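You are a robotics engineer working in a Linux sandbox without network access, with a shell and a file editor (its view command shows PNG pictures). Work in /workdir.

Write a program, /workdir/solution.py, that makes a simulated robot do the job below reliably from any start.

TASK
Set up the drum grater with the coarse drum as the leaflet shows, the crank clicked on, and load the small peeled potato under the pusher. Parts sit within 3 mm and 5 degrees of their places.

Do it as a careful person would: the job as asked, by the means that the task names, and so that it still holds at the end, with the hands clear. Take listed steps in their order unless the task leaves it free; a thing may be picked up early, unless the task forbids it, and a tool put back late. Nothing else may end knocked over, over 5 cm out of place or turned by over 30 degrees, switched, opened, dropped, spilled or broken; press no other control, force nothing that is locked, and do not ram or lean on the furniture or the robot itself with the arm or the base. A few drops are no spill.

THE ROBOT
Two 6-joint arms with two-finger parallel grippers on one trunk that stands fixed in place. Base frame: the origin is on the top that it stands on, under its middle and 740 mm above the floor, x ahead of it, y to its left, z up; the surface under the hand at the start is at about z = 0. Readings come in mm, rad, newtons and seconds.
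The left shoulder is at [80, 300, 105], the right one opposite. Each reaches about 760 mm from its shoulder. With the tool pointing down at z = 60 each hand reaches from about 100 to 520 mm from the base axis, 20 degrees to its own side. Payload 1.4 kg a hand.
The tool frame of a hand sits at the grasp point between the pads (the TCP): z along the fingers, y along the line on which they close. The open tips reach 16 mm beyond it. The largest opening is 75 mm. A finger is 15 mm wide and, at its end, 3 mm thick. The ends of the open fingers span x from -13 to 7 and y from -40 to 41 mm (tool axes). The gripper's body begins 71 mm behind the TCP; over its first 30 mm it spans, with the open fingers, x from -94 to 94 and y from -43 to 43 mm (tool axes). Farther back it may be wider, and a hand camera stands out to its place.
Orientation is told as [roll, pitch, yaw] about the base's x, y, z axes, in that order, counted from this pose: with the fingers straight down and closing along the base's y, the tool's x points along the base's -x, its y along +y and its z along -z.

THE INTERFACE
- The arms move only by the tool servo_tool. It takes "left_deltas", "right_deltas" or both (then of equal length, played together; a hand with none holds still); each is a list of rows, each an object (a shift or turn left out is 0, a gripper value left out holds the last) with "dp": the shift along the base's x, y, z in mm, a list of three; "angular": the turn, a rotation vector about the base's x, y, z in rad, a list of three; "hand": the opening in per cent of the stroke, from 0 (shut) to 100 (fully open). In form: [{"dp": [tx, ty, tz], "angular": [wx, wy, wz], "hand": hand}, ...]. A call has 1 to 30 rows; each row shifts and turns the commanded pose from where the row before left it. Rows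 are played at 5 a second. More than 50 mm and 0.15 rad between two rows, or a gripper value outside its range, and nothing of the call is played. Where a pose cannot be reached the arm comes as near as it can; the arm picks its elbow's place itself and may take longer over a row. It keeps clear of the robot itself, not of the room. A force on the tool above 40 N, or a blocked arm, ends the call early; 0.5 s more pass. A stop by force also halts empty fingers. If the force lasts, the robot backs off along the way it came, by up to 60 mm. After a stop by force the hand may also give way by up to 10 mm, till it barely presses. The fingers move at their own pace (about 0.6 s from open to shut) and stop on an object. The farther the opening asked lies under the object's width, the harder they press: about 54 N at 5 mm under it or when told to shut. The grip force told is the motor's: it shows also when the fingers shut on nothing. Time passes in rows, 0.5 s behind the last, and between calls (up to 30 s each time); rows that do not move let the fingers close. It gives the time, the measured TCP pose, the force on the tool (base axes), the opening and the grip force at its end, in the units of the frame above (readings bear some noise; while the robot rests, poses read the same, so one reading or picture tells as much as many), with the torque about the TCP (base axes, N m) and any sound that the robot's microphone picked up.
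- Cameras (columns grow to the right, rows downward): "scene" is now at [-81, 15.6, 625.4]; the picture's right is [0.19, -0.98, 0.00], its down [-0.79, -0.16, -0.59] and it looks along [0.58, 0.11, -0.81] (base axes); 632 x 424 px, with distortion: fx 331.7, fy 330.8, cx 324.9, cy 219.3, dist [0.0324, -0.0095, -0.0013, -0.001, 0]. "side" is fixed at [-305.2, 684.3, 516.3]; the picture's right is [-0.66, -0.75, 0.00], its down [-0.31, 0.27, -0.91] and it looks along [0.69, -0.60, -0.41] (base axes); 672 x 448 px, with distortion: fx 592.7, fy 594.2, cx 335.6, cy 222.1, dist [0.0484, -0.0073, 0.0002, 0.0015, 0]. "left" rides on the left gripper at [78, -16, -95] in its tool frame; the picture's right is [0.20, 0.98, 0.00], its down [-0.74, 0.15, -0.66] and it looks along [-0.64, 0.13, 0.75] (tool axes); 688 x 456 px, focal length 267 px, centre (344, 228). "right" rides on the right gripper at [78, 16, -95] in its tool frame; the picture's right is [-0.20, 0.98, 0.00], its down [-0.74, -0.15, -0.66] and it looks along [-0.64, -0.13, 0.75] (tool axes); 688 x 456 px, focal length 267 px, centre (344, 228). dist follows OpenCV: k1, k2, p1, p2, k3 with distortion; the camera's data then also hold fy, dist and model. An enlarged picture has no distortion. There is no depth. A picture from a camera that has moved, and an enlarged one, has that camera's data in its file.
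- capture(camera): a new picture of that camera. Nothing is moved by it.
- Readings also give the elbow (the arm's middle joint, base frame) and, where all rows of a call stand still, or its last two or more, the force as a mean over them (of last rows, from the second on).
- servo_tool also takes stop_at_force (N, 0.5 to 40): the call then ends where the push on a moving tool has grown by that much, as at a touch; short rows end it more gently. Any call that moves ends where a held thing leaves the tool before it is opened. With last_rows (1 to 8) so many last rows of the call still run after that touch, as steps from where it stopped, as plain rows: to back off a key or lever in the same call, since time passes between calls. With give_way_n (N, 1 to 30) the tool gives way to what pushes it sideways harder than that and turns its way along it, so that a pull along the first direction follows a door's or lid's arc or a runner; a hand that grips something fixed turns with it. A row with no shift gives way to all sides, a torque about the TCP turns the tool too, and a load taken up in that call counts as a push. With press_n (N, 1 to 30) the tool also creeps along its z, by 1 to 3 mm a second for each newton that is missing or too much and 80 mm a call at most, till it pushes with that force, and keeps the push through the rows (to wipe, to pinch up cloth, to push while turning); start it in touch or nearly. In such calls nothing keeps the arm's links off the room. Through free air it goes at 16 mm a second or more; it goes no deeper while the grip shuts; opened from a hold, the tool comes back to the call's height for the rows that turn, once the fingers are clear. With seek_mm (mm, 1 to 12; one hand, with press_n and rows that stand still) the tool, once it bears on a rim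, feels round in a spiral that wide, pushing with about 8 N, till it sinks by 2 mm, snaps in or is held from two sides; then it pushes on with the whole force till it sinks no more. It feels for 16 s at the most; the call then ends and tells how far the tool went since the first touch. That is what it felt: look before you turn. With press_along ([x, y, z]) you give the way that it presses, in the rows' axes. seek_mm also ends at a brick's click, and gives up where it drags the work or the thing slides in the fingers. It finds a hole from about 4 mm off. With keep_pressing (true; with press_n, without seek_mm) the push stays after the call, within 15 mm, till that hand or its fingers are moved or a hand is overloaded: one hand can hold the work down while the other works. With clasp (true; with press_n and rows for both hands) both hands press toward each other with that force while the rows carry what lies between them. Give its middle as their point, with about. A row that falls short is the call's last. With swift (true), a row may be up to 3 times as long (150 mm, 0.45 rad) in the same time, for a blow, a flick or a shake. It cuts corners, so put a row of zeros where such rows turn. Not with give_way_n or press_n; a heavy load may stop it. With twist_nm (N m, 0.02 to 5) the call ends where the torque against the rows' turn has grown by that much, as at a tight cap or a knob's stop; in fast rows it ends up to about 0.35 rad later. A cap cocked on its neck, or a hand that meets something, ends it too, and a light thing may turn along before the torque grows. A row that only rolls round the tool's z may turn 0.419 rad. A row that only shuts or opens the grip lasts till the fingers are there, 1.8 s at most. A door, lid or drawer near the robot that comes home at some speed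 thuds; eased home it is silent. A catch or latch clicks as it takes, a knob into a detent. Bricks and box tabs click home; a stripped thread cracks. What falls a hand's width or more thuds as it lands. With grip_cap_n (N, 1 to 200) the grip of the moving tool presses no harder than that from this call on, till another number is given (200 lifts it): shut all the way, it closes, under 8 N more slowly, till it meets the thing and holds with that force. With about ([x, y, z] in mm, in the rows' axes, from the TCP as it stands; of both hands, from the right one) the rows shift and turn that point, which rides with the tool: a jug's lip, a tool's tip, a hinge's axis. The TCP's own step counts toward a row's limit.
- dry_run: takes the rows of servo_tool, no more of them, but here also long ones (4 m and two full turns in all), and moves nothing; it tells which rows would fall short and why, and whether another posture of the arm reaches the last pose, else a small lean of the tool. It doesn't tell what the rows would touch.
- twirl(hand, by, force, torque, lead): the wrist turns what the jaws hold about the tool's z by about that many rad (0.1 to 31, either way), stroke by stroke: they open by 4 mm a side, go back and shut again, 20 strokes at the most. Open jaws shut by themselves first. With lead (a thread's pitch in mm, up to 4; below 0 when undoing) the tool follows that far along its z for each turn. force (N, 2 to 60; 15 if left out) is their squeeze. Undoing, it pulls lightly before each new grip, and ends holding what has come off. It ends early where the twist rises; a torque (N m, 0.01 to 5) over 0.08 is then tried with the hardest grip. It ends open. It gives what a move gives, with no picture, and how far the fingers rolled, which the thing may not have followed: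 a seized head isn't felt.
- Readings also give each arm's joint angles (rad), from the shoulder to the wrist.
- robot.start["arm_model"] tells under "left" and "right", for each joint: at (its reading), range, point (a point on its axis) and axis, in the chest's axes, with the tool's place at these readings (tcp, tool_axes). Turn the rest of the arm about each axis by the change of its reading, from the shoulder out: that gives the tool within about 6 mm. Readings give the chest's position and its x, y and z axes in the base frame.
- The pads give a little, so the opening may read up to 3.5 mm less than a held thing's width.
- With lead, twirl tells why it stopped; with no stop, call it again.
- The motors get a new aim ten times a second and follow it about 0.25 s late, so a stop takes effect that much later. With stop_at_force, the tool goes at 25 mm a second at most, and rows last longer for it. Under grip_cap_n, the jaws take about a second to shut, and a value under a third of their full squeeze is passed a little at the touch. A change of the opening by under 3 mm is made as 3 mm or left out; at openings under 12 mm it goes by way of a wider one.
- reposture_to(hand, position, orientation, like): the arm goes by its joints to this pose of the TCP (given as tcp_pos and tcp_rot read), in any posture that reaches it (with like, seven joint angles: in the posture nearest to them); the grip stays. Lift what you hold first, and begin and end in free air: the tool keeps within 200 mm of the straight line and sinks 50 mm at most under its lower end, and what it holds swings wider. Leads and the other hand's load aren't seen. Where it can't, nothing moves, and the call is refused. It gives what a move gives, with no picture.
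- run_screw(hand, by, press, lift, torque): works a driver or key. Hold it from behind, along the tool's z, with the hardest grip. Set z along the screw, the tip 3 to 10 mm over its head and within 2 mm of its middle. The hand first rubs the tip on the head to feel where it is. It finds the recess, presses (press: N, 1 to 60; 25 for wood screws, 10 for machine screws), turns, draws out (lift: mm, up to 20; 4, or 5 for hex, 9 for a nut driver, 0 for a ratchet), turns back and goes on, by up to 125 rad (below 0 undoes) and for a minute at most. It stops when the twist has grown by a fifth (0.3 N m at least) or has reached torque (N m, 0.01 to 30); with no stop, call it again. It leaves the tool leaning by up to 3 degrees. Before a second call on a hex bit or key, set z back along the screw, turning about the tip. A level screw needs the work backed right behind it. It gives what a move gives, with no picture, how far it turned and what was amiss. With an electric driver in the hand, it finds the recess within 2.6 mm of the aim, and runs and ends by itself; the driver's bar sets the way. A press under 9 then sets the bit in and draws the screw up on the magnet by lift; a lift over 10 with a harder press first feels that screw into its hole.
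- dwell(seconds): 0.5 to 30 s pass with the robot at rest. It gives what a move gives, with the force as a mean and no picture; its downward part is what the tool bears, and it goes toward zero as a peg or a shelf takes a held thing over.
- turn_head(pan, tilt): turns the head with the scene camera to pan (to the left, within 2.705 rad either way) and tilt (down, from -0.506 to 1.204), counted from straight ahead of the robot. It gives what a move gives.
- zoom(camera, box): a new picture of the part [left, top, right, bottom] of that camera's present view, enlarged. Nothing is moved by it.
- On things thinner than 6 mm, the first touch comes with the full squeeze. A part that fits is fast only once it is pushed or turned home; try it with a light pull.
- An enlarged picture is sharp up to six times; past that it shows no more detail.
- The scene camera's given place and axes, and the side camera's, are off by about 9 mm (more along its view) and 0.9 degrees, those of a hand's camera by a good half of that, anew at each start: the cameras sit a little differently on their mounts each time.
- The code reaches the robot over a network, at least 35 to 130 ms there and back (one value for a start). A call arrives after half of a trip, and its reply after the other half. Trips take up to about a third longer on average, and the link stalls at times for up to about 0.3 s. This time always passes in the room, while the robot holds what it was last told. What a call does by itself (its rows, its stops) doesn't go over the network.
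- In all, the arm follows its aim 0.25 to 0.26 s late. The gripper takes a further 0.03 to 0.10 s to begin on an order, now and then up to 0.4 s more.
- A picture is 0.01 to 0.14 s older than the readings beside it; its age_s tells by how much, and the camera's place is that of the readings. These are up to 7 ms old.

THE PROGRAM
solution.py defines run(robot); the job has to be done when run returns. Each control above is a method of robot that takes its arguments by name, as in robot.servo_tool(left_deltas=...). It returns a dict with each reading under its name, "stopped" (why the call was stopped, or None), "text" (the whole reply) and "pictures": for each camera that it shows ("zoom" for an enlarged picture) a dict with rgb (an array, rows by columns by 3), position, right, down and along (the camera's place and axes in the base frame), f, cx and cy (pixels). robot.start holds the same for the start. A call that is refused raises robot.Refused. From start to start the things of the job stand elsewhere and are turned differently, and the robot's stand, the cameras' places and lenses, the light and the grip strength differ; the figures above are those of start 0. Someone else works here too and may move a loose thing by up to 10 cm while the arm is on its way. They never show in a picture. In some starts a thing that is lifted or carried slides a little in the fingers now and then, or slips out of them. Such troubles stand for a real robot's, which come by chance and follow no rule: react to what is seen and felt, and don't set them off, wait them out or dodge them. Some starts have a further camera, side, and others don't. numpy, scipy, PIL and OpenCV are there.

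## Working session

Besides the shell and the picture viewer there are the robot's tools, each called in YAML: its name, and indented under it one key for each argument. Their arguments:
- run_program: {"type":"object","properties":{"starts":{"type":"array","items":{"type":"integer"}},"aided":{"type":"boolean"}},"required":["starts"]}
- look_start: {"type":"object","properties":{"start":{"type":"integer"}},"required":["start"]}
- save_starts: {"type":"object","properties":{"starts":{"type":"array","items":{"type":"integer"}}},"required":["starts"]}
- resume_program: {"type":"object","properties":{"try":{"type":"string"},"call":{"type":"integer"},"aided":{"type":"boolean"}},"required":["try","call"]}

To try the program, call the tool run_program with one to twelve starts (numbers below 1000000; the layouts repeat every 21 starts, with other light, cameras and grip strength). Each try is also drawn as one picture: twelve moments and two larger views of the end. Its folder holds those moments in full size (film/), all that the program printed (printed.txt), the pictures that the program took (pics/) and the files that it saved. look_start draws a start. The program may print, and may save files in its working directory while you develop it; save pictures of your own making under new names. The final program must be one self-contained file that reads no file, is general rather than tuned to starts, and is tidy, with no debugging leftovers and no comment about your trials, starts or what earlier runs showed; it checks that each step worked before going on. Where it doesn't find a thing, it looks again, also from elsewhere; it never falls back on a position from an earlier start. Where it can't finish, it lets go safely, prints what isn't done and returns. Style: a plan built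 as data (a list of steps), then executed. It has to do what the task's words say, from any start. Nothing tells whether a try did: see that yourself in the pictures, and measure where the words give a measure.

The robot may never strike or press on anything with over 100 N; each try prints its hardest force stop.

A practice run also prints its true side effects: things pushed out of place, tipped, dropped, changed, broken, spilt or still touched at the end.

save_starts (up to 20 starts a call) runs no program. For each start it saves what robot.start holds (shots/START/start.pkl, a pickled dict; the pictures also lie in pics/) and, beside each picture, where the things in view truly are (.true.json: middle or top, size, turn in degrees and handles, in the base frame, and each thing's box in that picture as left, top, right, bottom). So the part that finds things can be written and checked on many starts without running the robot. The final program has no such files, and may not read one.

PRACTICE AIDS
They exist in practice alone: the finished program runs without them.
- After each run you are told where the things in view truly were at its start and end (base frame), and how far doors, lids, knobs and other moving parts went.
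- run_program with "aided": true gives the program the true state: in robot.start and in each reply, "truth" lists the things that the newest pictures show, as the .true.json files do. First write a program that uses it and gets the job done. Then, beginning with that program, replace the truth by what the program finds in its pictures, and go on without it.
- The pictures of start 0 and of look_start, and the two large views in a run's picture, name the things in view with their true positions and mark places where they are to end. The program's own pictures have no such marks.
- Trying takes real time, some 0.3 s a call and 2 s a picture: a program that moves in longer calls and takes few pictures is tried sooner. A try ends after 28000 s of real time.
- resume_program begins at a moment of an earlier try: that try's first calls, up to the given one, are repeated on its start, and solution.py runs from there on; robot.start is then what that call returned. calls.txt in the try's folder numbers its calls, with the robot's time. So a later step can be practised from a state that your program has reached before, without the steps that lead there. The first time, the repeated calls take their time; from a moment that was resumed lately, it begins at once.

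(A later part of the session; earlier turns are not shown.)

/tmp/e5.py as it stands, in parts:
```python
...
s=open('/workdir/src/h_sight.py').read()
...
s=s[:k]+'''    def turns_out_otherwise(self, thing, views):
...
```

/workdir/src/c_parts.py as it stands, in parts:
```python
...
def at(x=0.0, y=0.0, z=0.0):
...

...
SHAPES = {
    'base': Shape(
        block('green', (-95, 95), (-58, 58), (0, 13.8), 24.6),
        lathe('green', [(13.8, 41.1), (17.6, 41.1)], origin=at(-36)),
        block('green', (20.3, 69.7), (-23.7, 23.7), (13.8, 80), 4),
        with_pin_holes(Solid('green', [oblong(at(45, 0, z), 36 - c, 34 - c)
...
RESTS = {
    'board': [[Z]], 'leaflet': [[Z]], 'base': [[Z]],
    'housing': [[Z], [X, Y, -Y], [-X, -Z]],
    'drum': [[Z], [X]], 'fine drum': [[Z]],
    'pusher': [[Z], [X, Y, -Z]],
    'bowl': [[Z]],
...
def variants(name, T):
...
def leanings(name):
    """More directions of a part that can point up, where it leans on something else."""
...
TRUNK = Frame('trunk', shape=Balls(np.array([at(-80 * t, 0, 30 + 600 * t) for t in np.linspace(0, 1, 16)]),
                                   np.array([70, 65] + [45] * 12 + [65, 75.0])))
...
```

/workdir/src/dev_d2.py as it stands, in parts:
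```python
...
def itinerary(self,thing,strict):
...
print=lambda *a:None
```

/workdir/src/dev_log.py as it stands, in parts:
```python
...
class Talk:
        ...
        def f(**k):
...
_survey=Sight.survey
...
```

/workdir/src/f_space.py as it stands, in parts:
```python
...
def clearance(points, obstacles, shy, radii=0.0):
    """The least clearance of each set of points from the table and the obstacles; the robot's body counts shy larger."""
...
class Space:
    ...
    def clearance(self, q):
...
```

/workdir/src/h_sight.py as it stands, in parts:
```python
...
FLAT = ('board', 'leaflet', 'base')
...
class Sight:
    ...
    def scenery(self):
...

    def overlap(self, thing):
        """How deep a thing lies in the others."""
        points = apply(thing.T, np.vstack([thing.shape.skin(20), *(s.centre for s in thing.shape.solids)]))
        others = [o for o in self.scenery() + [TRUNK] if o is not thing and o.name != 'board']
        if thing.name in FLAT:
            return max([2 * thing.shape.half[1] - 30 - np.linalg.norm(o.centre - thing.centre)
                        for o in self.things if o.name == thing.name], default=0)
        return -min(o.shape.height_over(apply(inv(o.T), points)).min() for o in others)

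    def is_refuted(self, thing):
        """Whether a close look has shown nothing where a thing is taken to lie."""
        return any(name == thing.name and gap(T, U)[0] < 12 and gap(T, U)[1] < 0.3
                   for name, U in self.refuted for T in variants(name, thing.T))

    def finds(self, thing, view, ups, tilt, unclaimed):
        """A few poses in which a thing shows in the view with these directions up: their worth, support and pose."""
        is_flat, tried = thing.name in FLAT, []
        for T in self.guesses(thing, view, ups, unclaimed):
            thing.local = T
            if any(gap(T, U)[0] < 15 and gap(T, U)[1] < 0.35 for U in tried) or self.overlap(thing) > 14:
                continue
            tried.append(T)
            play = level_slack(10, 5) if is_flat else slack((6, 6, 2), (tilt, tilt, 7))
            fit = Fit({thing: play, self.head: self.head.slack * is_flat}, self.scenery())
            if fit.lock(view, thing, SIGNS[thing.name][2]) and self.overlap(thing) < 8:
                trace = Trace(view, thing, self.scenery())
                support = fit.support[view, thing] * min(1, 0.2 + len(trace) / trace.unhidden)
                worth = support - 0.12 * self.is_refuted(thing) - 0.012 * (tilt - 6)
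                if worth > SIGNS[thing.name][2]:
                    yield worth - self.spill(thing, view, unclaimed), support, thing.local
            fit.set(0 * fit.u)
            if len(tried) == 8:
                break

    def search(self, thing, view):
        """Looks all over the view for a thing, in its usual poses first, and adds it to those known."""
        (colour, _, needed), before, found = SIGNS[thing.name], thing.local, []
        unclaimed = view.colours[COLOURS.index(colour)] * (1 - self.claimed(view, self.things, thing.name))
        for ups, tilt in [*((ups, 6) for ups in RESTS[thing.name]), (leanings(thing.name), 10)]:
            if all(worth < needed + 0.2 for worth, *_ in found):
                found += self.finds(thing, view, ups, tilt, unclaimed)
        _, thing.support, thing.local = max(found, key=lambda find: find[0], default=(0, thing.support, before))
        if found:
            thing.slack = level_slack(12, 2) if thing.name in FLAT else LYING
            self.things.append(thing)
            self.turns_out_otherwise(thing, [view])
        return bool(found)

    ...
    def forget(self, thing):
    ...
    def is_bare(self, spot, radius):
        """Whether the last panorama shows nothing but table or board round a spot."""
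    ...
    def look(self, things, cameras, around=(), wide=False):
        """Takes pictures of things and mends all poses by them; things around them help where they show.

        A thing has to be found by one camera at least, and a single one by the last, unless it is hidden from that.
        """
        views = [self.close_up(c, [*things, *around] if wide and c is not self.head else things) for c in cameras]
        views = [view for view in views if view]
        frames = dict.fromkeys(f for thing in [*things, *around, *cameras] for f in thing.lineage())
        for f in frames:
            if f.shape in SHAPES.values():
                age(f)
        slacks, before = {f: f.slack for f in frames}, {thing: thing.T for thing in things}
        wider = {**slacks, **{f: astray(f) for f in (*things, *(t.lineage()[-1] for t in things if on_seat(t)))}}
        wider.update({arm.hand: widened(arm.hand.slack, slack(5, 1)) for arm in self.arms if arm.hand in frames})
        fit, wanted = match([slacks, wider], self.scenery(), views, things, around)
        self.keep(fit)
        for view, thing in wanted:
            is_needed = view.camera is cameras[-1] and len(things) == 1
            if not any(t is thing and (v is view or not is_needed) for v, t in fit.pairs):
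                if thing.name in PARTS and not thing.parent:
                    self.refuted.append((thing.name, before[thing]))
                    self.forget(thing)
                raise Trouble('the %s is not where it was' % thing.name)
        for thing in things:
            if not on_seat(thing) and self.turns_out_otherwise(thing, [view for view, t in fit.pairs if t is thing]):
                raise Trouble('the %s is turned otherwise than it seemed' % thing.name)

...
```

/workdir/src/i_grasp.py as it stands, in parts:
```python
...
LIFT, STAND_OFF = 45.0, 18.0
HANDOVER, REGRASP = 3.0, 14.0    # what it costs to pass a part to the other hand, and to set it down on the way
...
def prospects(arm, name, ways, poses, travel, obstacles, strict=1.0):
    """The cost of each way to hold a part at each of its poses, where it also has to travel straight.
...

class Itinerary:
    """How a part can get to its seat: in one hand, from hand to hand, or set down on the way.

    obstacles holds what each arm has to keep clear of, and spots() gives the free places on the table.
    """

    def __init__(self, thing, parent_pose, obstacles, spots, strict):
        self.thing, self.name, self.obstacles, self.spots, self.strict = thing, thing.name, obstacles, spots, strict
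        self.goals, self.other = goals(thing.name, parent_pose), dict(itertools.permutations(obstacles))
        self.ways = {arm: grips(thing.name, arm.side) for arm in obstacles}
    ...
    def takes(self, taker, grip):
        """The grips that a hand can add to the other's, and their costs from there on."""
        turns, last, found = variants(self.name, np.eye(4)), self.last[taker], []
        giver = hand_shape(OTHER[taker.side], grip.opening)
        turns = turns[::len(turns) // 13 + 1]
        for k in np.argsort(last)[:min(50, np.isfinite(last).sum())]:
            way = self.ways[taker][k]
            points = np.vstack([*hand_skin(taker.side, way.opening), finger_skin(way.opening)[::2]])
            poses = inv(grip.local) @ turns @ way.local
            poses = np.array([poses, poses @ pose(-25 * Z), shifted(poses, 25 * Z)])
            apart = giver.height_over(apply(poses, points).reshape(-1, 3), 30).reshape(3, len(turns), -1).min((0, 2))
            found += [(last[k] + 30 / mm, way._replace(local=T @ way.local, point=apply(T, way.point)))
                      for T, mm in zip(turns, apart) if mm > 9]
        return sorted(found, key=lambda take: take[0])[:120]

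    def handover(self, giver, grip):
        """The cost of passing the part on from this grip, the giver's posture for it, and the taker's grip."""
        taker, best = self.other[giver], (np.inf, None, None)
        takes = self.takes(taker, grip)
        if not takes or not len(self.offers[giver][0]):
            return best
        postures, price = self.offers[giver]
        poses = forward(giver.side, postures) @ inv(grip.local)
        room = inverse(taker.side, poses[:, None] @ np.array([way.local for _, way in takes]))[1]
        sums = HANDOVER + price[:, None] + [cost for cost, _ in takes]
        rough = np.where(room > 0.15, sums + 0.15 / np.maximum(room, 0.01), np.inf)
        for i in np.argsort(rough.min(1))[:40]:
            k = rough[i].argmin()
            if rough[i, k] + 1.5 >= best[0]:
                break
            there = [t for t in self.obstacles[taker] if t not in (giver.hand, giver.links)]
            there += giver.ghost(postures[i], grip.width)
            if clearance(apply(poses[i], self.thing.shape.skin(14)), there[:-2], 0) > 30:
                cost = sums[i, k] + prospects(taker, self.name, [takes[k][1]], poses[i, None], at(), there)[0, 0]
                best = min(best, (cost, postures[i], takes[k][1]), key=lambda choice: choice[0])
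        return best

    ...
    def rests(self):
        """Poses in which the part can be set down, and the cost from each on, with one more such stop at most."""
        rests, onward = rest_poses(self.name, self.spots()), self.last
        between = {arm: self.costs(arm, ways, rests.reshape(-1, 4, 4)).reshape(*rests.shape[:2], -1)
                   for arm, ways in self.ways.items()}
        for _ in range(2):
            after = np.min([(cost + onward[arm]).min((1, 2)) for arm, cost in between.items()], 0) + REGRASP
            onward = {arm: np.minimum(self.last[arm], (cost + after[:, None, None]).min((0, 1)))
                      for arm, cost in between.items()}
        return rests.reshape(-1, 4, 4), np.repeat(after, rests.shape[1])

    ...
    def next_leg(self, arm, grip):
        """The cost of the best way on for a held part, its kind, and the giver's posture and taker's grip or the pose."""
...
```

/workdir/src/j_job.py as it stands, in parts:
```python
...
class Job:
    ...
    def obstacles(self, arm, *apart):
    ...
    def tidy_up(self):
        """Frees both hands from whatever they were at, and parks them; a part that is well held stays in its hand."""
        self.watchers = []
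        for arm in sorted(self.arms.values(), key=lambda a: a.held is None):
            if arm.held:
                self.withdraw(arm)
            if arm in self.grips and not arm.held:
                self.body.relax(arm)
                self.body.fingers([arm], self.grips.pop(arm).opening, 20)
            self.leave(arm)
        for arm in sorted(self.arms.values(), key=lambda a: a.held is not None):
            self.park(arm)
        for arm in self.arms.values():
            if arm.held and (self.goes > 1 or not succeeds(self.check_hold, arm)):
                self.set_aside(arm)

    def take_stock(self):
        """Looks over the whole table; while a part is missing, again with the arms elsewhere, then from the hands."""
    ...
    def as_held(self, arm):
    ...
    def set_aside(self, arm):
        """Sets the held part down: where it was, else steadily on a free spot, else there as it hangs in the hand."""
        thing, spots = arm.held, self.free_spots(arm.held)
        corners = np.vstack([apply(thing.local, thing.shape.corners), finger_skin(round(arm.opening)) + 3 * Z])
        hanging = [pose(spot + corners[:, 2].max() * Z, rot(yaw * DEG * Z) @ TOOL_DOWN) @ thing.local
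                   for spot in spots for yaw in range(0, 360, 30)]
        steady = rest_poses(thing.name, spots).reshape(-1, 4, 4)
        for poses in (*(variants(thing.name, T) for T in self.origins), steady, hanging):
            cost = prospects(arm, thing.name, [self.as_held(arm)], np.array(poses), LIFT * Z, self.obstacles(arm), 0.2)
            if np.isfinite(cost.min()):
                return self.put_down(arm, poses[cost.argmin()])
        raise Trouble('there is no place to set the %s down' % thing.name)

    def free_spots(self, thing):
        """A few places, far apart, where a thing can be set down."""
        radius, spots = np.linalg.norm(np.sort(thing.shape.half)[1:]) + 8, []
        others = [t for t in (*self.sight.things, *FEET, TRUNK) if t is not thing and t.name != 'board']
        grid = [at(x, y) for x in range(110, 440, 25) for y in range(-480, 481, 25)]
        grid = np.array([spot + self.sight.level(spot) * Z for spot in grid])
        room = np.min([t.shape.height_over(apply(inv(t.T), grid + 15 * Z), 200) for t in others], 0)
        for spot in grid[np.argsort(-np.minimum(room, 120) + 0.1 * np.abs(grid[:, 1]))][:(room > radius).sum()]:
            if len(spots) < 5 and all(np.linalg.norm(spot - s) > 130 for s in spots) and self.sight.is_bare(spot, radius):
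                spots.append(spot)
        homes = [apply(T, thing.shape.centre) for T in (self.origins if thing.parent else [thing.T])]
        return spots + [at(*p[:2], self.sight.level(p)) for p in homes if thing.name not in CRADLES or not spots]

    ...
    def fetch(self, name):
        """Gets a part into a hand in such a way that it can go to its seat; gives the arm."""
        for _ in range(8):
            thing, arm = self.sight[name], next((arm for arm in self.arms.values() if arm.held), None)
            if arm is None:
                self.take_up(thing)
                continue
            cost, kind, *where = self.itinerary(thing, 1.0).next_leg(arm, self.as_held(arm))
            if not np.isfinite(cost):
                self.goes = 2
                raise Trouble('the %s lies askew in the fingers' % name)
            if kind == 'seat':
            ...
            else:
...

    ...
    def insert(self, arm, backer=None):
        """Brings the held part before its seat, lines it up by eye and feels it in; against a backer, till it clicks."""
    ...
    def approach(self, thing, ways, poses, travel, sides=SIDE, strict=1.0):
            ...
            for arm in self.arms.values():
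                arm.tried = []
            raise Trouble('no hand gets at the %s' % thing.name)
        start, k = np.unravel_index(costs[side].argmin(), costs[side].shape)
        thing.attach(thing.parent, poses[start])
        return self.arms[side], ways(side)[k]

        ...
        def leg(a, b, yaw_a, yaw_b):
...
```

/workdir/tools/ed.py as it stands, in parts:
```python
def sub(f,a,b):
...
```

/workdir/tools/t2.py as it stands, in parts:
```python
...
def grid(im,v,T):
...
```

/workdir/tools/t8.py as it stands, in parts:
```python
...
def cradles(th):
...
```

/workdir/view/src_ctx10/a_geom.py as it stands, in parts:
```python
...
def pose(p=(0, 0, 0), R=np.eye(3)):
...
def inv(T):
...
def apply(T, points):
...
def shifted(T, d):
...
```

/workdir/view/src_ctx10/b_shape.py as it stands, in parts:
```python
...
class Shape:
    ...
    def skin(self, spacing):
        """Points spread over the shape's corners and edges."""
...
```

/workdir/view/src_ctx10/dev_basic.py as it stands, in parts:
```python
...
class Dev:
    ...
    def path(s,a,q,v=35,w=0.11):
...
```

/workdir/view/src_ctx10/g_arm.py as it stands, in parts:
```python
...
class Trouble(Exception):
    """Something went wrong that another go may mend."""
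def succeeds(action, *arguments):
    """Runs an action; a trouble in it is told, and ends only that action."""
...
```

```bash
cd /workdir; python tools/mont.py view/a.jpg 1 0.55 runs/034_start1/v085_survey.jpg; grep -n "CYCLE" runs/034_start0/log.txt runs/034_start8/log.txt runs/034_start2/log.txt runs/034_start41/log.txt| sed 's/.*start//; s/log.txt//; s/\[.*\] CYCLE//' | tr '\n' ';'
```

```text
0/:31: housing 0 tries 1 ok 33s;0/:49: housing 1 tries 1 ok 49s;0/:83: housing 2 tries 1 ok 123s;0/:104: crank 0 tries 1 ok 47s;0/:132: crank 1 tries 2 ok 132s;0/:150: crank 2 tries 1 ok 72s;0/:170: bowl 0 tries 1 ok 41s;0/:187: bowl 1 tries 1 ok 52s;0/:219: bowl 2 tries 6 FAILED 8s;0/:234: potato 0 tries 1 ok 74s;0/:250: potato 1 tries 1 ok 36s;0/:266: potato 2 tries 1 ok 36s;0/:788: pin 0 tries 6 FAILED 646s;0/:804: pusher 0 tries 1 ok 38s;0/:837: pusher 1 tries 1 ok 117s;0/:855: pusher 2 tries 1 ok 52s;0/:876: drum 0 tries 1 ok 40s;0/:893: drum 1 tries 1 ok 56s;0/:909: drum 2 tries 1 ok 47s;0/:930: housing 0 tries 1 ok 36s;0/:973: housing 1 tries 3 ok 171s;0/:1032: housing 2 tries 6 FAILED 219s;8/:19: crank 0 tries 1 ok 68s;8/:37: crank 1 tries 1 ok 50s;8/:74: crank 2 tries 1 ok 127s;8/:95: bowl 0 tries 1 ok 36s;8/:136: bowl 1 tries 6 FAILED 144s;8/:154: potato 0 tries 1 ok 77s;8/:172: potato 1 tries 1 ok 49s;8/:191: potato 2 tries 1 ok 60s;8/:226: pin 0 tries 1 ok 107s;8/:264: pin 1 tries 1 ok 177s;8/:306: pin 2 tries 2 ok 214s;8/:327: pusher 0 tries 1 ok 38s;8/:362: pusher 1 tries 1 ok 117s;8/:419: pusher 2 tries 2 ok 245s;8/:440: drum 0 tries 1 ok 44s;8/:456: drum 1 tries 1 ok 57s;8/:472: drum 2 tries 1 ok 52s;8/:509: housing 0 tries 1 ok 108s;8/:545: housing 1 tries 1 ok 160s;8/:677: housing 2 tries 6 FAILED 600s;2/:38: crank 0 tries 2 ok 76s;2/:57: crank 1 tries 1 ok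 70s;2/:97: crank 2 tries 2 ok 141s;2/:118: pusher 0 tries 1 ok 38s;2/:149: pusher 1 tries 2 ok 105s;41/:31: pusher 0 tries 1 ok 44s;
```

View /workdir/view/a.jpg

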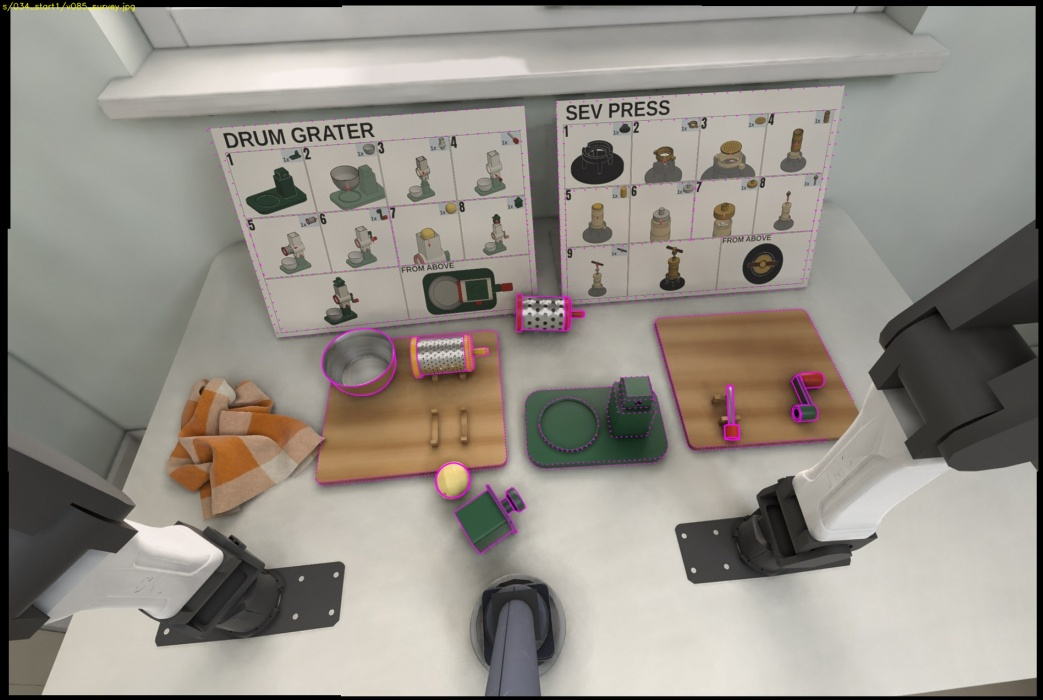

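```bash
cd /workdir; sed -n 188,200p runs/034_start0/log.txt | cut -c1-260; echo; sed -n 974,1032p runs/034_start0/log.txt | cut -c1-240 | grep -v "^ *\. boa"
```

```text
[467 769s 1276r] DROPPED bowl [461. 262. 193.]
[468 771s 1278r] take_stock
  . boa64 boa64 bas66 fin56 dru65 pus57 pot62 hou70 cra60
  [480 779s 1312r] survey 61 missing [] bas[273,31,52] fin[410,218,38] dru[304,218,39] pus[404,-292,47] pot[190,336,22] hou[138,-109,78] cra[279,-159,26] bow[33,-533,53]
[480 779s 1312r] TRUTH bowl [475.0, 266.0, 35.0] 20 seen [  33. -533.   53.] up [ 0.55 -0.52 -0.66] 0.56
. [inf inf 1.4 1.4] [inf inf 1.4 1.4] [inf inf 1.4 1.4]
[480 779s 1313r] take_stock
  . boa64 boa64 bas66 fin60 dru65 pus58 pot62 hou70 cra59 bow55
  [490 779s 1337r] survey 62 missing [] bas[273,31,52] fin[410,218,38] dru[304,218,39] pus[404,-292,47] pot[190,336,22] hou[138,-109,78] cra[279,-159,26] bow[33,-533,53]
[490 779s 1337r] TRUTH bowl [475.0, 266.0, 35.0] 20 seen [  33. -533.   53.] up [ 0.55 -0.52 -0.66] 0.56
. [inf inf 1.4 1.4] [inf inf 1.4 1.4] [inf inf 1.4 1.4]
[490 779s 1337r] take_stock
  . boa64 boa63 bas65 fin60 dru65 pus58 pot62 hou70 cra60 bow53

[1490 2268s 3314r] DROPPED housing [  87. -150.   80.]
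[1491 2270s 3315r] take_stock
  [1504 2289s 3354r] survey 150 missing [] bas[273,31,52] fin[410,218,38] cra[279,-159,26] bow[44,-534,53] pot[200,339,22] pus[475,60,28] dru[409,-25,28] pin[242,-165,24] hou[88,-138,32]
[1504 2289s 3354r] TRUTH housing [90.0, -138.0, 31.0] 90 seen [  88. -138.   32.] up [ 0. -1. -0.] 0.78
. [4.8 6.2 6.  6. ]
[1504 2289s 3354r] pick right housing grip([  0.   0. 125.] w58 back69)
  . alike 23:6
  [1511 2329s 3388r] look 151 s:hou77 r:hou85 | hou 3.9/0.5
  . (3.3 F1) (1.1) (1.1) (0.8) (0.9) (0.4) alike 29:4
  [1519 2335s 3394r] look 152 s:hou77 r:hou82 | hou 0.5/0.2
  . <<1520 right hand out of reach, approached as far as the arm can: row 8 (row 8: the arm would meet the robot's body; short by 5.0 mm and 0.0 rad)>>
  [1520 2338s 3396r] TROUBLE a move ended early: right hand out of reach, approached as far as the arm can: row 8 (row 8: the arm would meet the robot's body; short by 5.0 mm and 0.0 rad)
[1520 2338s 3396r] take_stock
  [1523 2342s 3407r] TROUBLE the right arm finds no free way
[1523 2342s 3407r] TRUTH housing [90.0, -138.0, 31.0] 90 seen [  88. -137.   33.] up [ 0. -1. -0.] 0.78
. [inf inf inf inf] [inf inf inf inf] [ 5.2 11.9  6.   6. ]
[1523 2342s 3409r] pick right housing grip([  0.   0. 125.] w58 back69)
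  . alike 29:6
  [1527 2353s 3418r] look 153 s:hou78 r:hou84 | hou 1.0/0.2
  . (3.5 F1) (0.6) (0.4) alike 18:7
  [1532 2356s 3423r] look 154 s:hou76 r:hou82 | hou 0.9/0.2
  . <<1533 right hand out of reach, approached as far as the arm can: row 6 (row 6: the arm would meet the robot's body; short by 3.0 mm and 0.0 rad)>>
  [1533 2359s 3425r] TROUBLE a move ended early: right hand out of reach, approached as far as the arm can: row 6 (row 6: the arm would meet the robot's body; short by 3.0 mm and 0.0 rad)
[1533 2359s 3425r] take_stock
  [1552 2390s 3465r] survey 155 missing [] bas[273,31,52] fin[410,218,38] cra[279,-159,26] bow[44,-534,53] pot[200,339,22] pus[475,60,28] dru[409,-25,28] pin[242,-165,24] hou[88,-138,32]
[1552 2390s 3465r] TRUTH housing [90.0, -138.0, 31.0] 90 seen [  88. -138.   32.] up [ 0. -1. -0.] 0.78
. [inf inf inf inf] [inf inf inf inf] [ 6.   6.  12.9  inf]
[1552 2390s 3466r] pick right housing grip([  0.   0. 110.] w58 back66)
  . alike 9:5
  [1558 2411s 3485r] look 156 s:hou62 r:hou79 | hou 2.2/0.8
  . (4.0 F2) (1.2) (1.2) (0.6) (1.0) (0.8) (0.8) alike 1:4
  [1567 2417s 3493r] look 157 s:hou54 r:hou80 | hou 0.7/0.2
  . <<1568 right hand out of reach, approached as far as the arm can: row 4 (row 4: the arm would meet the robot's body; short by 4.0 mm and 0.0 rad)>>
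  [1568 2420s 3495r] TROUBLE a move ended early: right hand out of reach, approached as far as the arm can: row 4 (row 4: the arm would meet the robot's body; short by 4.0 mm and 0.0 rad)
[1568 2420s 3495r] take_stock
  [1584 2439s 3520r] survey 158 missing [] bas[273,31,52] fin[410,218,38] cra[279,-159,26] bow[44,-534,53] pot[200,339,22] pus[475,60,28] dru[409,-25,28] pin[242,-165,24] hou[88,-137,32]
[1584 2439s 3520r] TRUTH housing [90.0, -138.0, 31.0] 90 seen [  88. -137.   32.] up [ 0.01 -1.    0.  ] 0.78
. [inf inf inf inf] [inf inf inf inf] [12.9 12.9 12.9  inf]
[1584 2439s 3521r] pick right housing grip([  0.   0. 110.] w58 back66)
  . alike 2:6
  [1591 2461s 3540r] look 159 s:hou56 r:hou83 | hou 1.9/0.6
  . (2.0 F1) (2.1 F1) (1.4) (0.6) (0.5) alike 1:5
  [1598 2466s 3547r] look 160 s:hou56 r:hou82 | hou 1.1/0.3
  . <<1599 right hand out of reach, approached as far as the arm can: row 4 (row 4: the arm would meet the robot's body; short by 3.0 mm and 0.0 rad)>>
  [1599 2468s 3548r] TROUBLE a move ended early: right hand out of reach, approached as far as the arm can: row 4 (row 4: the arm would meet the robot's body; short by 3.0 mm and 0.0 rad)
[1599 2468s 3548r] take_stock
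  [1616 2489s 3574r] survey 161 missing [] bas[273,31,52] fin[410,218,38] cra[279,-159,26] bow[44,-534,53] pot[200,339,22] pus[475,60,28] dru[409,-25,28] pin[242,-165,24] hou[88,-137,32]
[1616 2489s 3574r] TRUTH housing [90.0, -138.0, 31.0] 90 seen [  88. -137.   32.] up [ 0.01 -1.    0.  ] 0.78
. [inf inf inf inf] [inf inf inf inf] [inf inf inf inf]
[1616 2489s 3575r] take_stock
  [1626 2489s 3584r] survey 162 missing [] bas[273,31,52] fin[410,218,38] cra[279,-159,26] bow[44,-534,53] pot[200,339,22] pus[475,60,28] dru[409,-25,28] pin[242,-165,24] hou[88,-137,32]
[1626 2489s 3584r] TRUTH housing [90.0, -138.0, 31.0] 90 seen [  88. -137.   32.] up [ 0.01 -1.    0.  ] 0.78
. [inf inf inf inf] [inf inf inf inf] [inf inf inf inf]
[1626 2489s 3584r] CYCLE housing 2 tries 6 FAILED 219s
```

```bash
cd /workdir; sed -n 96,136p runs/034_start8/log.txt | cut -c1-200 | grep -v "^ *\. boa\|survey"; echo; sed -n 546,677p runs/034_start8/log.txt | grep "TRUTH\|TROUBLE\|pick\|hand_over\|put_down\|<<" | cut -c1-190
```

```text
[258 343s 627r] DROPPED bowl [379.  31. 172.]
[259 345s 629r] take_stock
[271 355s 673r] TRUTH bowl [413.0, 48.0, 52.0] 53 seen [ 72. 519.  50.] up [ 0.67  0.74 -0.01] 0.61
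. [inf inf 1.4 1.4] [inf inf 1.4 1.4] [inf inf 1.4 1.4]
[271 355s 675r] pick left bowl grip([48.  0. 40.] w5 back65)
  [276 391s 703r] look 35 s:bow93 l:bow13 | bow 0.8/0.5
  [276 391s 703r] TROUBLE the bowl is not where it was
[276 391s 703r] take_stock
[291 402s 744r] TRUTH bowl [413.0, 48.0, 52.0] 53 seen [ 21. 522.  50.] up [0.63 0.78 0.01] 0.51
. [inf inf 1.4 1.4] [inf inf 1.4 1.4] [inf inf 1.4 1.4]
[291 402s 745r] pick left bowl grip([48.  0. 40.] w5 back65)
  [296 433s 770r] look 37 s:bow74 l:bow4 | bow 0.6/0.9
  [296 433s 770r] TROUBLE the bowl is not where it was
[296 433s 770r] take_stock
[311 444s 809r] TRUTH bowl [413.0, 48.0, 52.0] 53 seen [ 24. 525.  49.] up [0.67 0.74 0.01] 0.5
. [1.6 1.6 1.4 1.4]
[311 444s 809r] pick left bowl grip([48.  0. 36.] w2 back62)
  [316 476s 834r] look 39 s:bow44 l:bow5 | bow 4.3/0.5
  [316 476s 834r] TROUBLE the bowl is not where it was
[316 476s 834r] take_stock
[331 489s 879r] TRUTH bowl [413.0, 48.0, 52.0] 53 seen [408.  44.  63.] up [ 0.54 -0.52 -0.66] 0.49
. [inf inf 1.4 1.4] [inf inf 1.4 1.4] [inf inf 1.4 1.4]
[331 489s 880r] take_stock
[341 489s 906r] TRUTH bowl [413.0, 48.0, 52.0] 53 seen [409.  44.  62.] up [ 0.54 -0.52 -0.66] 0.49
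. [inf inf 1.4 1.4] [inf inf 1.4 1.4] [inf inf 1.4 1.4]
[341 489s 906r] take_stock
[351 489s 922r] TRUTH bowl [413.0, 48.0, 52.0] 53 seen [409.  44.  62.] up [ 0.54 -0.52 -0.66] 0.49
. [inf inf 1.4 1.4] [inf inf 1.4 1.4] [inf inf 1.4 1.4]
[351 489s 922r] CYCLE bowl 1 tries 6 FAILED 144s

[1435 2216s 3599r] TRUTH housing [217.0, -50.0, 62.0] 85 seen [216. -50.  63.] up [ 0.99 -0.06  0.08] 0.79
[1435 2216s 3601r] pick right housing grip([22.  0. 62.] w63 back55)
    [1466 2289s 3682r] put_down right 
[1492 2326s 3756r] TRUTH housing [219.0, -47.0, 62.0] 85 seen [218. -47.  63.] up [ 1.   -0.05  0.09] 0.8
[1492 2326s 3758r] pick right housing grip([22.  0. 62.] w63 back55)
    [1523 2399s 3844r] put_down right 
[1553 2438s 3923r] TRUTH housing [219.0, -29.0, 52.0] 99 seen [222. -29.  46.] up [ 0.99  0.08 -0.15] 0.57
[1553 2438s 3925r] pick right housing grip([22.  0. 62.] w63 back74)
    [1584 2508s 4006r] put_down right 
[1612 2545s 4088r] TRUTH housing [219.0, -28.0, 52.0] 99 seen [222. -29.  46.] up [ 0.98  0.08 -0.16] 0.57
[1612 2545s 4090r] pick right housing grip([22.  0. 62.] w63 back74)
    [1635 2611s 4171r] put_down right 
[1664 2649s 4257r] TRUTH housing [219.0, -27.0, 52.0] 99 seen [222. -27.  46.] up [ 0.99  0.07 -0.15] 0.58
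[1664 2649s 4258r] pick right housing grip([22.  0. 62.] w63 back74)
    [1690 2716s 4337r] put_down right 
[1718 2753s 4418r] TRUTH housing [218.0, -25.0, 52.0] 99 seen [221. -25.  46.] up [ 0.99  0.08 -0.15] 0.58
[1718 2753s 4419r] pick right housing grip([22.  0. 62.] w63 back74)
```

```bash
cd /workdir/tools; cat ss.py; OMP_NUM_THREADS=1 python ss.py bowl:034_start0:61
```

```text
# offline search: python ss.py part RUN_startN:stateN ...   (the survey or seek that ended at that state)
from t8 import *
import json,glob
from mont import mont
def pictures(run):
    calls=[l.split() for l in open('/workdir/runs/%s/calls.txt'%run) if l[0].isdigit()]
    files=sorted([f for f in glob.glob('/workdir/runs/%s/pics/*.png'%run) if '/000_' not in f],key=lambda f:int(f.split('/')[-1].split('_')[0]))
    return [(int(c[0]),c[3],f) for c,f in zip([c for c in calls if c[3] in('capture','zoom')],files)]
def pic(f):
    d=json.load(open(f[:-3]+'json')); d['rgb']=cv2.imread(f)[...,::-1].copy(); return d
def setup(run,n):
    st=pickle.load(open('/workdir/runs/%s/state%03d.pkl'%(run,n),'rb')); P=[p for p in pictures(run) if p[0]<=st['call']]
    k=max(i for i,p in enumerate(P) if p[1]=='capture'); name=P[k][2].split('_')[-1][:-4]
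    S=Sight.__new__(Sight); S.things=[Frame(a,T,SHAPES[a]) for a,T,p in st['things']]
    for t,(a,T,p) in zip(S.things,st['things']):
        if p and not p.endswith('hand'): t.attach(S[p],T)
    S.plates=[Frame(s+' plate',pose(column(s)*[1,1,0]),SHAPES['plate']) for s in SIDE]; S.arms=ARMS; S.cradles={}; S.refuted=[]
    for a in ARMS:
        q,a.opening,C,_=st['arms'][a.side]; a.read=q; a.errors*=0; a.lash*=0; a.modes=error_modes(a.side,q); a.place(); a.camera.local=inv(a.hand.T)@C
    S.head=Frame('scene',st['head']); S.head.slack=st['head_slack']
    cam=S.head if name=='scene' else [a for a in ARMS if a.side==name][0].camera
    whole=View(cam,pic(P[k][2])); size=3 if name=='scene' else 2
    return S,View(cam,stitch(whole,[pic(p[2]) for p in P[k+1:k+1+size*size]],size),whole.white)
if __name__=='__main__':
  ims=[]; lab=[]
  for arg in sys.argv[1:]:
    name,run,n=arg.split(':'); S,view=setup(run,int(n)); old=S.get(name); t0=time.time()
    if old: S.forget(old)
    if view.camera is not S.head and not os.environ.get('NOCAL'):
        h=view.camera.parent; known=[t for t in S.things if t.name not in ROUGHNESS]
        for t in known: loosen(t,level_slack(1.5,0.5))
        fit,_=match([{f:f.slack for f in (h,*known)}],S.scenery(),[view],[],known)
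        print('  cal',' '.join('%s%d'%(t.name[:3],100*s) for (_,t),s in fit.support.items()),np.round(fit.u[:6],1))
    th=Frame(name,shape=SHAPES[name]); ok=S.search(th,view)
    print(arg,view.camera.name,'was',old and np.round(old.centre),'now',ok and (np.round(th.centre),np.round(th.T[2,:3],2),round(th.support,2)),'%.0fs'%(time.time()-t0),flush=True)
    im=view.rgb[...,::-1].copy()
    if ok:
        for p in Trace(view,th,S.scenery(),200).pixels: cv2.circle(im,tuple(np.rint(p*16).astype(int).tolist()),8,(255,0,255),-1,cv2.LINE_AA,4)
        c=np.clip(view.project(th.centre).astype(int)-(140,110),0,view.size-(280,220)); im=im[c[1]:c[1]+220,c[0]:c[0]+280]
    else: im=cv2.resize(im,(280,220),interpolation=cv2.INTER_AREA)
    ims.append(im); lab.append(arg[-12:])
  mont(ims,'/workdir/view/%s.jpg'%os.environ.get('O','a'),min(5,len(ims)),1.2,lab)
bowl:034_start0:61 scene was [  33. -533.   53.] now (array([  34., -533.,   52.]), array([ 0.55, -0.52, -0.66]), np.float64(0.56)) 18s
```

```bash
cd /workdir; python - <<'E'
import cv2,numpy as np
a=cv2.imread('runs/034_start0/v061_survey.jpg'); 
import glob
fs=sorted(glob.glob('runs/034_start8/v0*_survey.jpg')); print([f[-14:] for f in fs])
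b=cv2.imread('runs/034_start8/v040_survey.jpg')
c=cv2.imread(sorted(glob.glob('runs/034_start8/v*_survey.jpg'))[-1])
print(a.shape)
ims=[cv2.resize(x[250:1150,100:1896],None,fx=0.5,fy=0.5,interpolation=cv2.INTER_AREA) for x in (a,b,c)]
cv2.imwrite('view/a.jpg',np.vstack(ims))
E
sed -n 548,580p runs/034_start8/log.txt | cut -c1-200
```

```text
['001_survey.jpg', '002_survey.jpg', '008_survey.jpg', '014_survey.jpg', '021_survey.jpg', '028_survey.jpg', '034_survey.jpg', '036_survey.jpg', '038_survey.jpg', '040_survey.jpg', '041_survey.jpg', '042_survey.jpg', '043_survey.jpg', '050_survey.jpg', '056_survey.jpg', '063_survey.jpg', '075_survey.jpg', '082_survey.jpg', '088_survey.jpg', '090_survey.jpg', '096_survey.jpg']
(1272, 1896, 3)
  . boa91 boa68 bas50 fin61 cra66 bow50 pin62 pus77 dru70 pot77 alike 10:0
  [1435 2216s 3599r] survey 175 missing [] fin[360,56,38] cra[363,-356,21] bow[419,43,52] pin[238,-408,19] pus[135,96,38] dru[396,-66,28] pot[170,-18,22] bas[250,-138,52] hou[216,-50,63]
[1435 2216s 3599r] TRUTH housing [217.0, -50.0, 62.0] 85 seen [216. -50.  63.] up [ 0.99 -0.06  0.08] 0.79
. [ 2.2  2.2 10.2  inf]
[1435 2216s 3601r] pick right housing grip([22.  0. 62.] w63 back55)
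  . alike 18:0
  [1441 2254s 3631r] look 176 s:boa78,bas67,hou78 r:boa71,bas80,hou81 | hou 1.6/0.5
  . (2.8 F1) (1.5) (1.1) (1.0) (0.8) (1.5) (0.5) alike 17:3
  [1450 2262s 3640r] look 177 s:boa72,bas68,hou77 r:boa74,bas82,hou83 | hou 0.7/0.1
  . (2.0) (1.1) (1.0) (1.6) (1.9) (0.7) (0.4) alike 14:1
  [1459 2270s 3649r] look 178 s:boa79,bas69,hou79 r:boa74,bas72,hou81 | hou 0.5/0.2
  . opening 61.7 alike 13:1
  [1463 2275s 3658r] look 179 s:boa87,bas65,hou81 r:boa69,bas79,hou81 | hou 0.3/0.1
. seat inf
[1463 2275s 3661r] take_stock
  [1463 2275s 3661r] withdraw right
    . opening 61.7
  [1466 2289s 3682r] set_aside right
    [1466 2289s 3682r] put_down right 
      . alike 13:0
      [1470 2300s 3702r] look 180 s:boa86,bas64,hou80 r:boa67,bas81,hou80 | hou 0.1/0.1
      . (2.9 F1) (1.3) (0.5) 12.7~0.3/0/-0 7.0~1.5/0/4 7.2~2.7/0/6
      [1476 2309s 3715r] let_go right
  . boa90 boa68 fin60 cra66 bow51 pin61 pus77 dru71 pot74 bas51 alike 9:0
  [1492 2326s 3756r] survey 181 missing [] fin[360,56,38] cra[363,-356,21] bow[419,43,52] pin[238,-408,19] pus[135,96,38] dru[396,-66,28] pot[173,-22,22] bas[251,-138,52] hou[218,-47,63]
[1492 2326s 3756r] TRUTH housing [219.0, -47.0, 62.0] 85 seen [218. -47.  63.] up [ 1.   -0.05  0.09] 0.8
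. [ 2.2  2.2 10.2  inf]
[1492 2326s 3758r] pick right housing grip([22.  0. 62.] w63 back55)
  . alike 21:1
  [1497 2359s 3784r] look 182 s:boa78,bas64,hou77 r:boa67,bas81,hou82 | hou 1.5/0.3
  . (1.0) (1.3) (1.9) (1.0) (1.4) (1.0) (0.6) alike 17:2
  [1506 2367s 3792r] look 183 s:boa69,bas67,hou74 r:boa71,bas81,hou83 | hou 0.8/0.1
  . (1.6) (2.0) (0.9) (1.1) (0.7) (1.2) (0.9) alike 14:1
```

View /workdir/view/a.jpg

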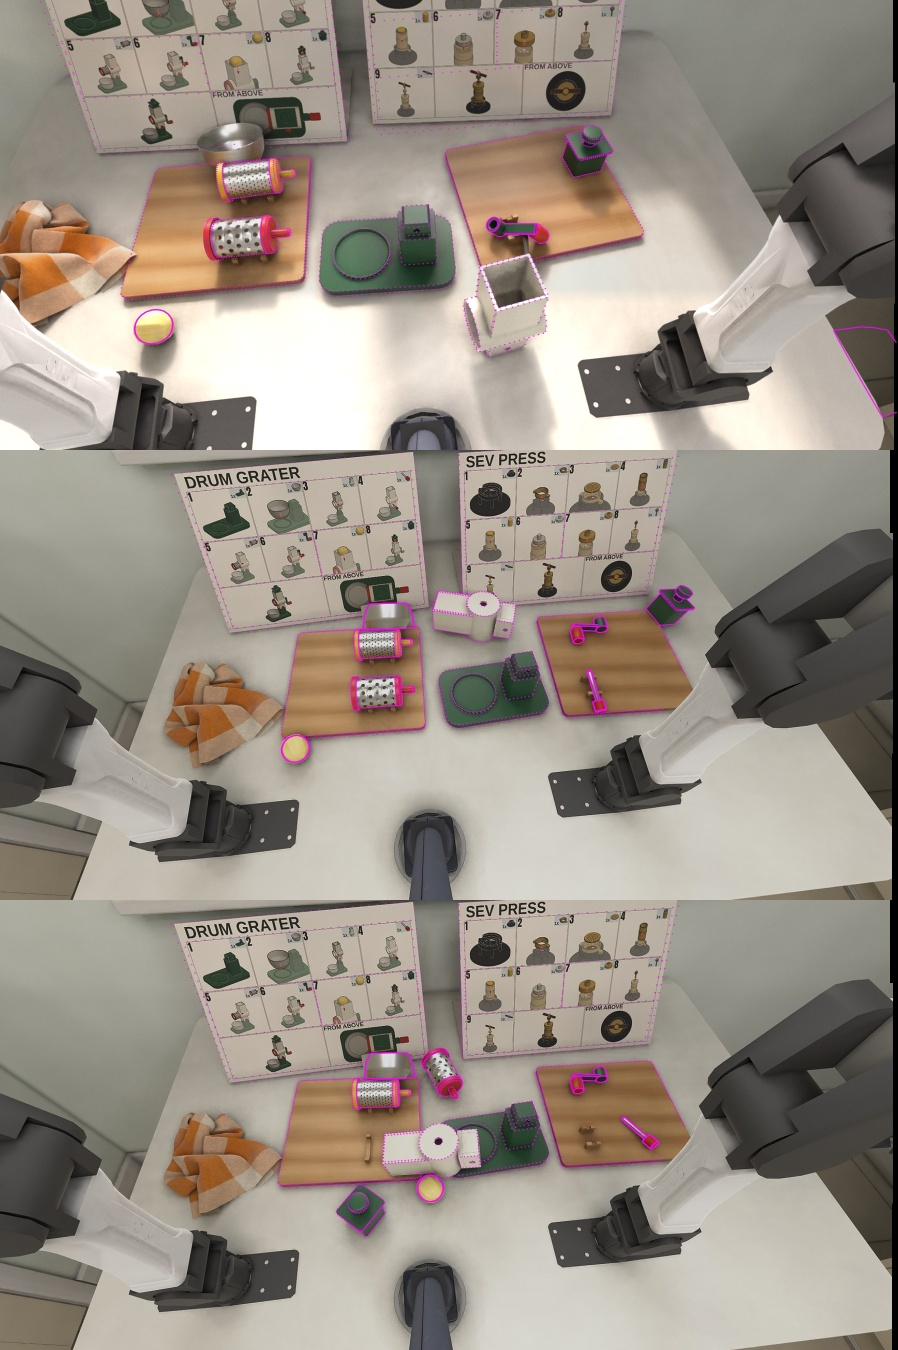

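```bash
cd /workdir; cp -r src view/src_ctx11; python - <<'E'
import sys; sys.path.insert(0,'tools')
from ed import sub
# leaning needs something to lean on
sub('h_sight','''    def overlap(self, thing):
        """How deep a thing lies in the others."""
        points = apply(thing.T, np.vstack([thing.shape.skin(20), *(s.centre for s in thing.shape.solids)]))
        others = [o for o in self.scenery() + [TRUNK] if o is not thing and o.name != 'board']
''','''    def overlap(self, thing, among=None):
        """How deep a thing lies in the others."""
        points = apply(thing.T, np.vstack([thing.shape.skin(20), *(s.centre for s in thing.shape.solids)]))
        others = [o for o in [*(among or self.scenery()), TRUNK] if o is not thing and o.name != 'board']
''')
sub('h_sight','''                worth = support - 0.12 * self.is_refuted(thing) - 0.012 * (tilt - 6)
''','''                worth = support - 0.12 * self.is_refuted(thing)
                if is_leaning:
                    worth -= 0.05 if self.overlap(thing, [*self.things, *self.cradles.values()]) > -10 else 0.22
''')
sub('h_sight','''    def finds(self, thing, view, ups, tilt, unclaimed):
        """A few poses in which a thing shows in the view with these directions up: their worth, support and pose."""
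        is_flat, tried = thing.name in FLAT, []
''','''    def finds(self, thing, view, ups, is_leaning, unclaimed):
        """A few poses in which a thing shows in the view with these directions up: their worth, support and pose."""
        is_flat, tilt, tried = thing.name in FLAT, 10 if is_leaning else 6, []
''')
sub('h_sight','''        for ups, tilt in [*((ups, 6) for ups in RESTS[thing.name]), (leanings(thing.name), 10)]:
            if all(worth < needed + 0.2 for worth, *_ in found):
                found += self.finds(thing, view, ups, tilt, unclaimed)
''','''        for ups, is_leaning in [*((ups, False) for ups in RESTS[thing.name]), (leanings(thing.name), True)]:
            if all(worth < needed + 0.2 for worth, *_ in found):
                found += self.finds(thing, view, ups, is_leaning, unclaimed)
''')
sub('h_sight','''    def is_refuted(self, thing):
        """Whether a close look has shown nothing where a thing is taken to lie."""
''','''    def refute(self, thing, T):
        """Gives up a pose of a loose part; it is taken again only where it shows plainly."""
        self.refuted.append((thing.name, T))
        self.forget(thing)

    def is_refuted(self, thing):
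''')
sub('h_sight','''                    self.refuted.append((thing.name, before[thing]))
                    self.forget(thing)
''','''                    self.refute(thing, before[thing])
''')
sub('j_job','''                arm.tried = []
            raise Trouble('no hand gets at the %s' % thing.name)
''','''                arm.tried = []
            if not thing.parent:
                self.sight.refute(thing, thing.T)
            raise Trouble('no hand gets at the %s' % thing.name)
''')
# spots
sub('j_job','''        """A few places, far apart, where a thing can be set down."""
        radius, spots = np.linalg.norm(np.sort(thing.shape.half)[1:]) + 8, []
''','''        """A few places, far apart, where a thing can be set down: first those with room for it to lie, then to stand."""
        half, spots = np.sort(thing.shape.half), []
''')
sub('j_job','''        for spot in grid[np.argsort(-np.minimum(room, 120) + 0.1 * np.abs(grid[:, 1]))][:(room > radius).sum()]:
            if len(spots) < 5 and all(np.linalg.norm(spot - s) > 130 for s in spots) and self.sight.is_bare(spot, radius):
                spots.append(spot)
''','''        order = np.argsort(-np.minimum(room, 120) + 0.1 * np.abs(grid[:, 1]))
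        for radius in (np.linalg.norm(half[1:]) + 8, np.linalg.norm(half[:2]) + 8):
            for spot in grid[order[room[order] > radius]]:
                is_new = len(spots) < 5 and all(np.linalg.norm(spot - s) > 130 for s in spots)
                spots += [spot] * bool(is_new and self.sight.is_bare(spot, radius))
''')
sub('j_job','''        for poses in (*(variants(thing.name, T) for T in self.origins), steady, hanging):
            cost = prospects(arm, thing.name, [self.as_held(arm)], np.array(poses), LIFT * Z, self.obstacles(arm), 0.2)
            if np.isfinite(cost.min()):
''','''        for poses in (*(variants(thing.name, T) for T in self.origins), steady, np.array(hanging)):
            cost = prospects(arm, thing.name, [self.as_held(arm)], poses, LIFT * Z, self.obstacles(arm), 0.2)[:, 0]
            cost += crowding(thing.name, poses, self.obstacles(arm))
            if np.isfinite(cost.min()):
''')
sub('i_grasp','''class Itinerary:
''','''def crowding(name, poses, obstacles):
    """What it costs to set a part down at these poses, for coming near other things."""
    room = clearance(apply(shifted(poses, 15 * Z), SHAPES[name].skin(20)), obstacles, 0)
    return np.where(room > 0, 2 * np.maximum(0, 8 - room), np.inf)


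class Itinerary:
''')
sub('i_grasp','''        for _ in range(2):
            after = np.min([(cost + onward[arm]).min((1, 2)) for arm, cost in between.items()], 0) + REGRASP
''','''        price = REGRASP + crowding(self.name, rests[:, 0], [t for t in max(self.obstacles.values(), key=len)])
        for _ in range(2):
            after = np.min([(cost + onward[arm]).min((1, 2)) for arm, cost in between.items()], 0) + price
''')
sub('i_grasp',"[t for t in max(self.obstacles.values(), key=len)])","next(iter(self.obstacles.values())))")
sub('i_grasp',"for T, mm in zip(turns, apart) if mm > 9]","for T, mm in zip(turns, apart) if mm > 5 + 4 * self.strict]")
sub('i_grasp',"""                cost = sums[i, k] + prospects(taker, self.name, [takes[k][1]], poses[i, None], at(), there)[0, 0]
                best = min(best, (cost, postures[i], takes[k][1]), key=lambda choice: choice[0])
""","""                cost = prospects(taker, self.name, [takes[k][1]], poses[i, None], at(), there, self.strict)[0, 0]
                best = min(best, (sums[i, k] + cost, postures[i], takes[k][1]), key=lambda choice: choice[0])
""")
sub('j_job','''            cost, kind, *where = self.itinerary(thing, 1.0).next_leg(arm, self.as_held(arm))
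            if not np.isfinite(cost):
                self.goes = 2
''','''            legs = (self.itinerary(thing, strict).next_leg(arm, self.as_held(arm)) for strict in (1.0, 0.5))
            _, kind, *where = next((leg for leg in legs if np.isfinite(leg[0])), (np.inf, None))
            if not kind:
                self.goes = 2
                arm.tried += [T @ inv(thing.local) for T in self.origins]
''')
sub('j_job','''                self.set_aside(arm)

    def take_stock''','''                succeeds(self.set_aside, arm)

    def take_stock''')
E
grep -n "def shifted" -A6 src/a_geom.py; grep -n "def height_over" -A22 src/b_shape.py | head -80
```

```text
64:def shifted(T, d):
65-    return pose(d) @ T
66-
67-
68-def nudged(T, step):
69-    """T shifted by step[:3] and turned by step[3:] about its own origin."""
70-    return pose(T[:3, 3] + step[:3], rot(step[3:]) @ T[:3, :3])
37:    def height_over(self, points):
38-        """How far points lie outside at the least; below zero inside."""
39-        return (points @ self.planes[0].T - self.planes[1]).max(-1)
40-
41-    def blocks(self, eye, rays):
42-        """Which of the stretches from eye to eye + rays pass through the body."""
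43-        normals, offsets = self.planes
44-        slope = rays @ normals.T
45-        with np.errstate(divide='ignore', invalid='ignore'):
46-            t = (offsets - 0.2 - normals @ eye) / slope
47-        enter = np.where(slope < 0, t, 0).max(1)
48-        return enter < np.where(slope >= 0, t, 1).min(1)
49-
50-
51-def circle(centre, radius, axis=Z, corners=40):
52-    a = np.arange(corners) * 2 * math.pi / corners
53-    u = np.roll(np.abs(axis), 1)
54-    return centre + radius * (np.outer(np.cos(a), u) + np.outer(np.sin(a), np.cross(axis, u)))
55-
56-
57-def oblong(centre, length, width, radius=0.0):
58-    """A level rectangle, with round corners if radius is given."""
59-    points = []
--
124:    def height_over(self, points, reach=40.0):
125-        """The clearance of points from the shape, told truly only up to reach."""
126-        out = np.full(len(points), reach)
127-        near = np.flatnonzero((np.abs(points - self.centre) < self.half + reach).all(1))
128-        for solid in self.solids if len(near) else ():
129-            close = near[(np.abs(points[near] - solid.centre) < solid.half + reach).all(1)]
130-            out[close] = np.minimum(out[close], solid.height_over(points[close]))
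131-        return out
132-
133-    @functools.lru_cache(maxsize=200)
134-    def skin(self, spacing):
135-        """Points spread over the shape's corners and edges."""
136-        a, b = np.concatenate([s.wires for s in self.solids]).transpose(1, 0, 2)
137-        points = np.concatenate([np.linspace(p, q, int(np.linalg.norm(q - p) / spacing * 2) + 2) for p, q in zip(a, b)])
138-        chosen, distance = [], np.linalg.norm(points - self.centre, axis=1) + spacing
139-        while distance.max() > 0.6 * spacing:
140-            chosen.append(points[distance.argmax()])
141-            distance = np.minimum(distance, np.linalg.norm(points - chosen[-1], axis=1))
142-        return np.array(chosen)
143-
144-
145-class Bowl(Shape):
146-    """A round shape that is open at the top, so that a finger can reach in."""
--
153:    def height_over(self, points, reach=40.0):
154-        out = np.full(len(points), reach)
155-        near = (np.abs(points - self.centre) < self.half + reach).all(1)
156-        flat = np.column_stack([points[near, 2], np.hypot(points[near, 0], points[near, 1])])
157-        out[near] = np.minimum(cdist(flat, self.wall).min(1) - 1, reach)
158-        return out
159-
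160-
161-class Balls:
162-    """A rough shape made of spheres."""
163-
164-    def __init__(self, centres, radii):
165-        self.centres, self.radii = centres, radii
166-
167-    def hides(self, eye, points):
168-        rays, to = points - eye, self.centres - eye
169-        t = np.clip(rays @ to.T / (rays ** 2).sum(1)[:, None], 0, 1)
170-        return (np.linalg.norm(t[..., None] * rays[:, None] - to, axis=-1) < self.radii).any(1)
171-
172:    def height_over(self, points, reach=40.0):
173-        return np.minimum((cdist(points, self.centres) - self.radii).min(1), reach)
174-
175-
176-class Frame:
177-    """A pose that is counted from a parent frame, or from the robot's base."""
178-
179-    def __init__(self, name, T=np.eye(4), shape=None, parent=None):
180-        self.name, self.local, self.shape, self.parent = name, T, shape, parent
181-        self.slack, self.support = np.zeros((6, 6)), 0.0
182-
183-    @property
184-    def T(self):
```

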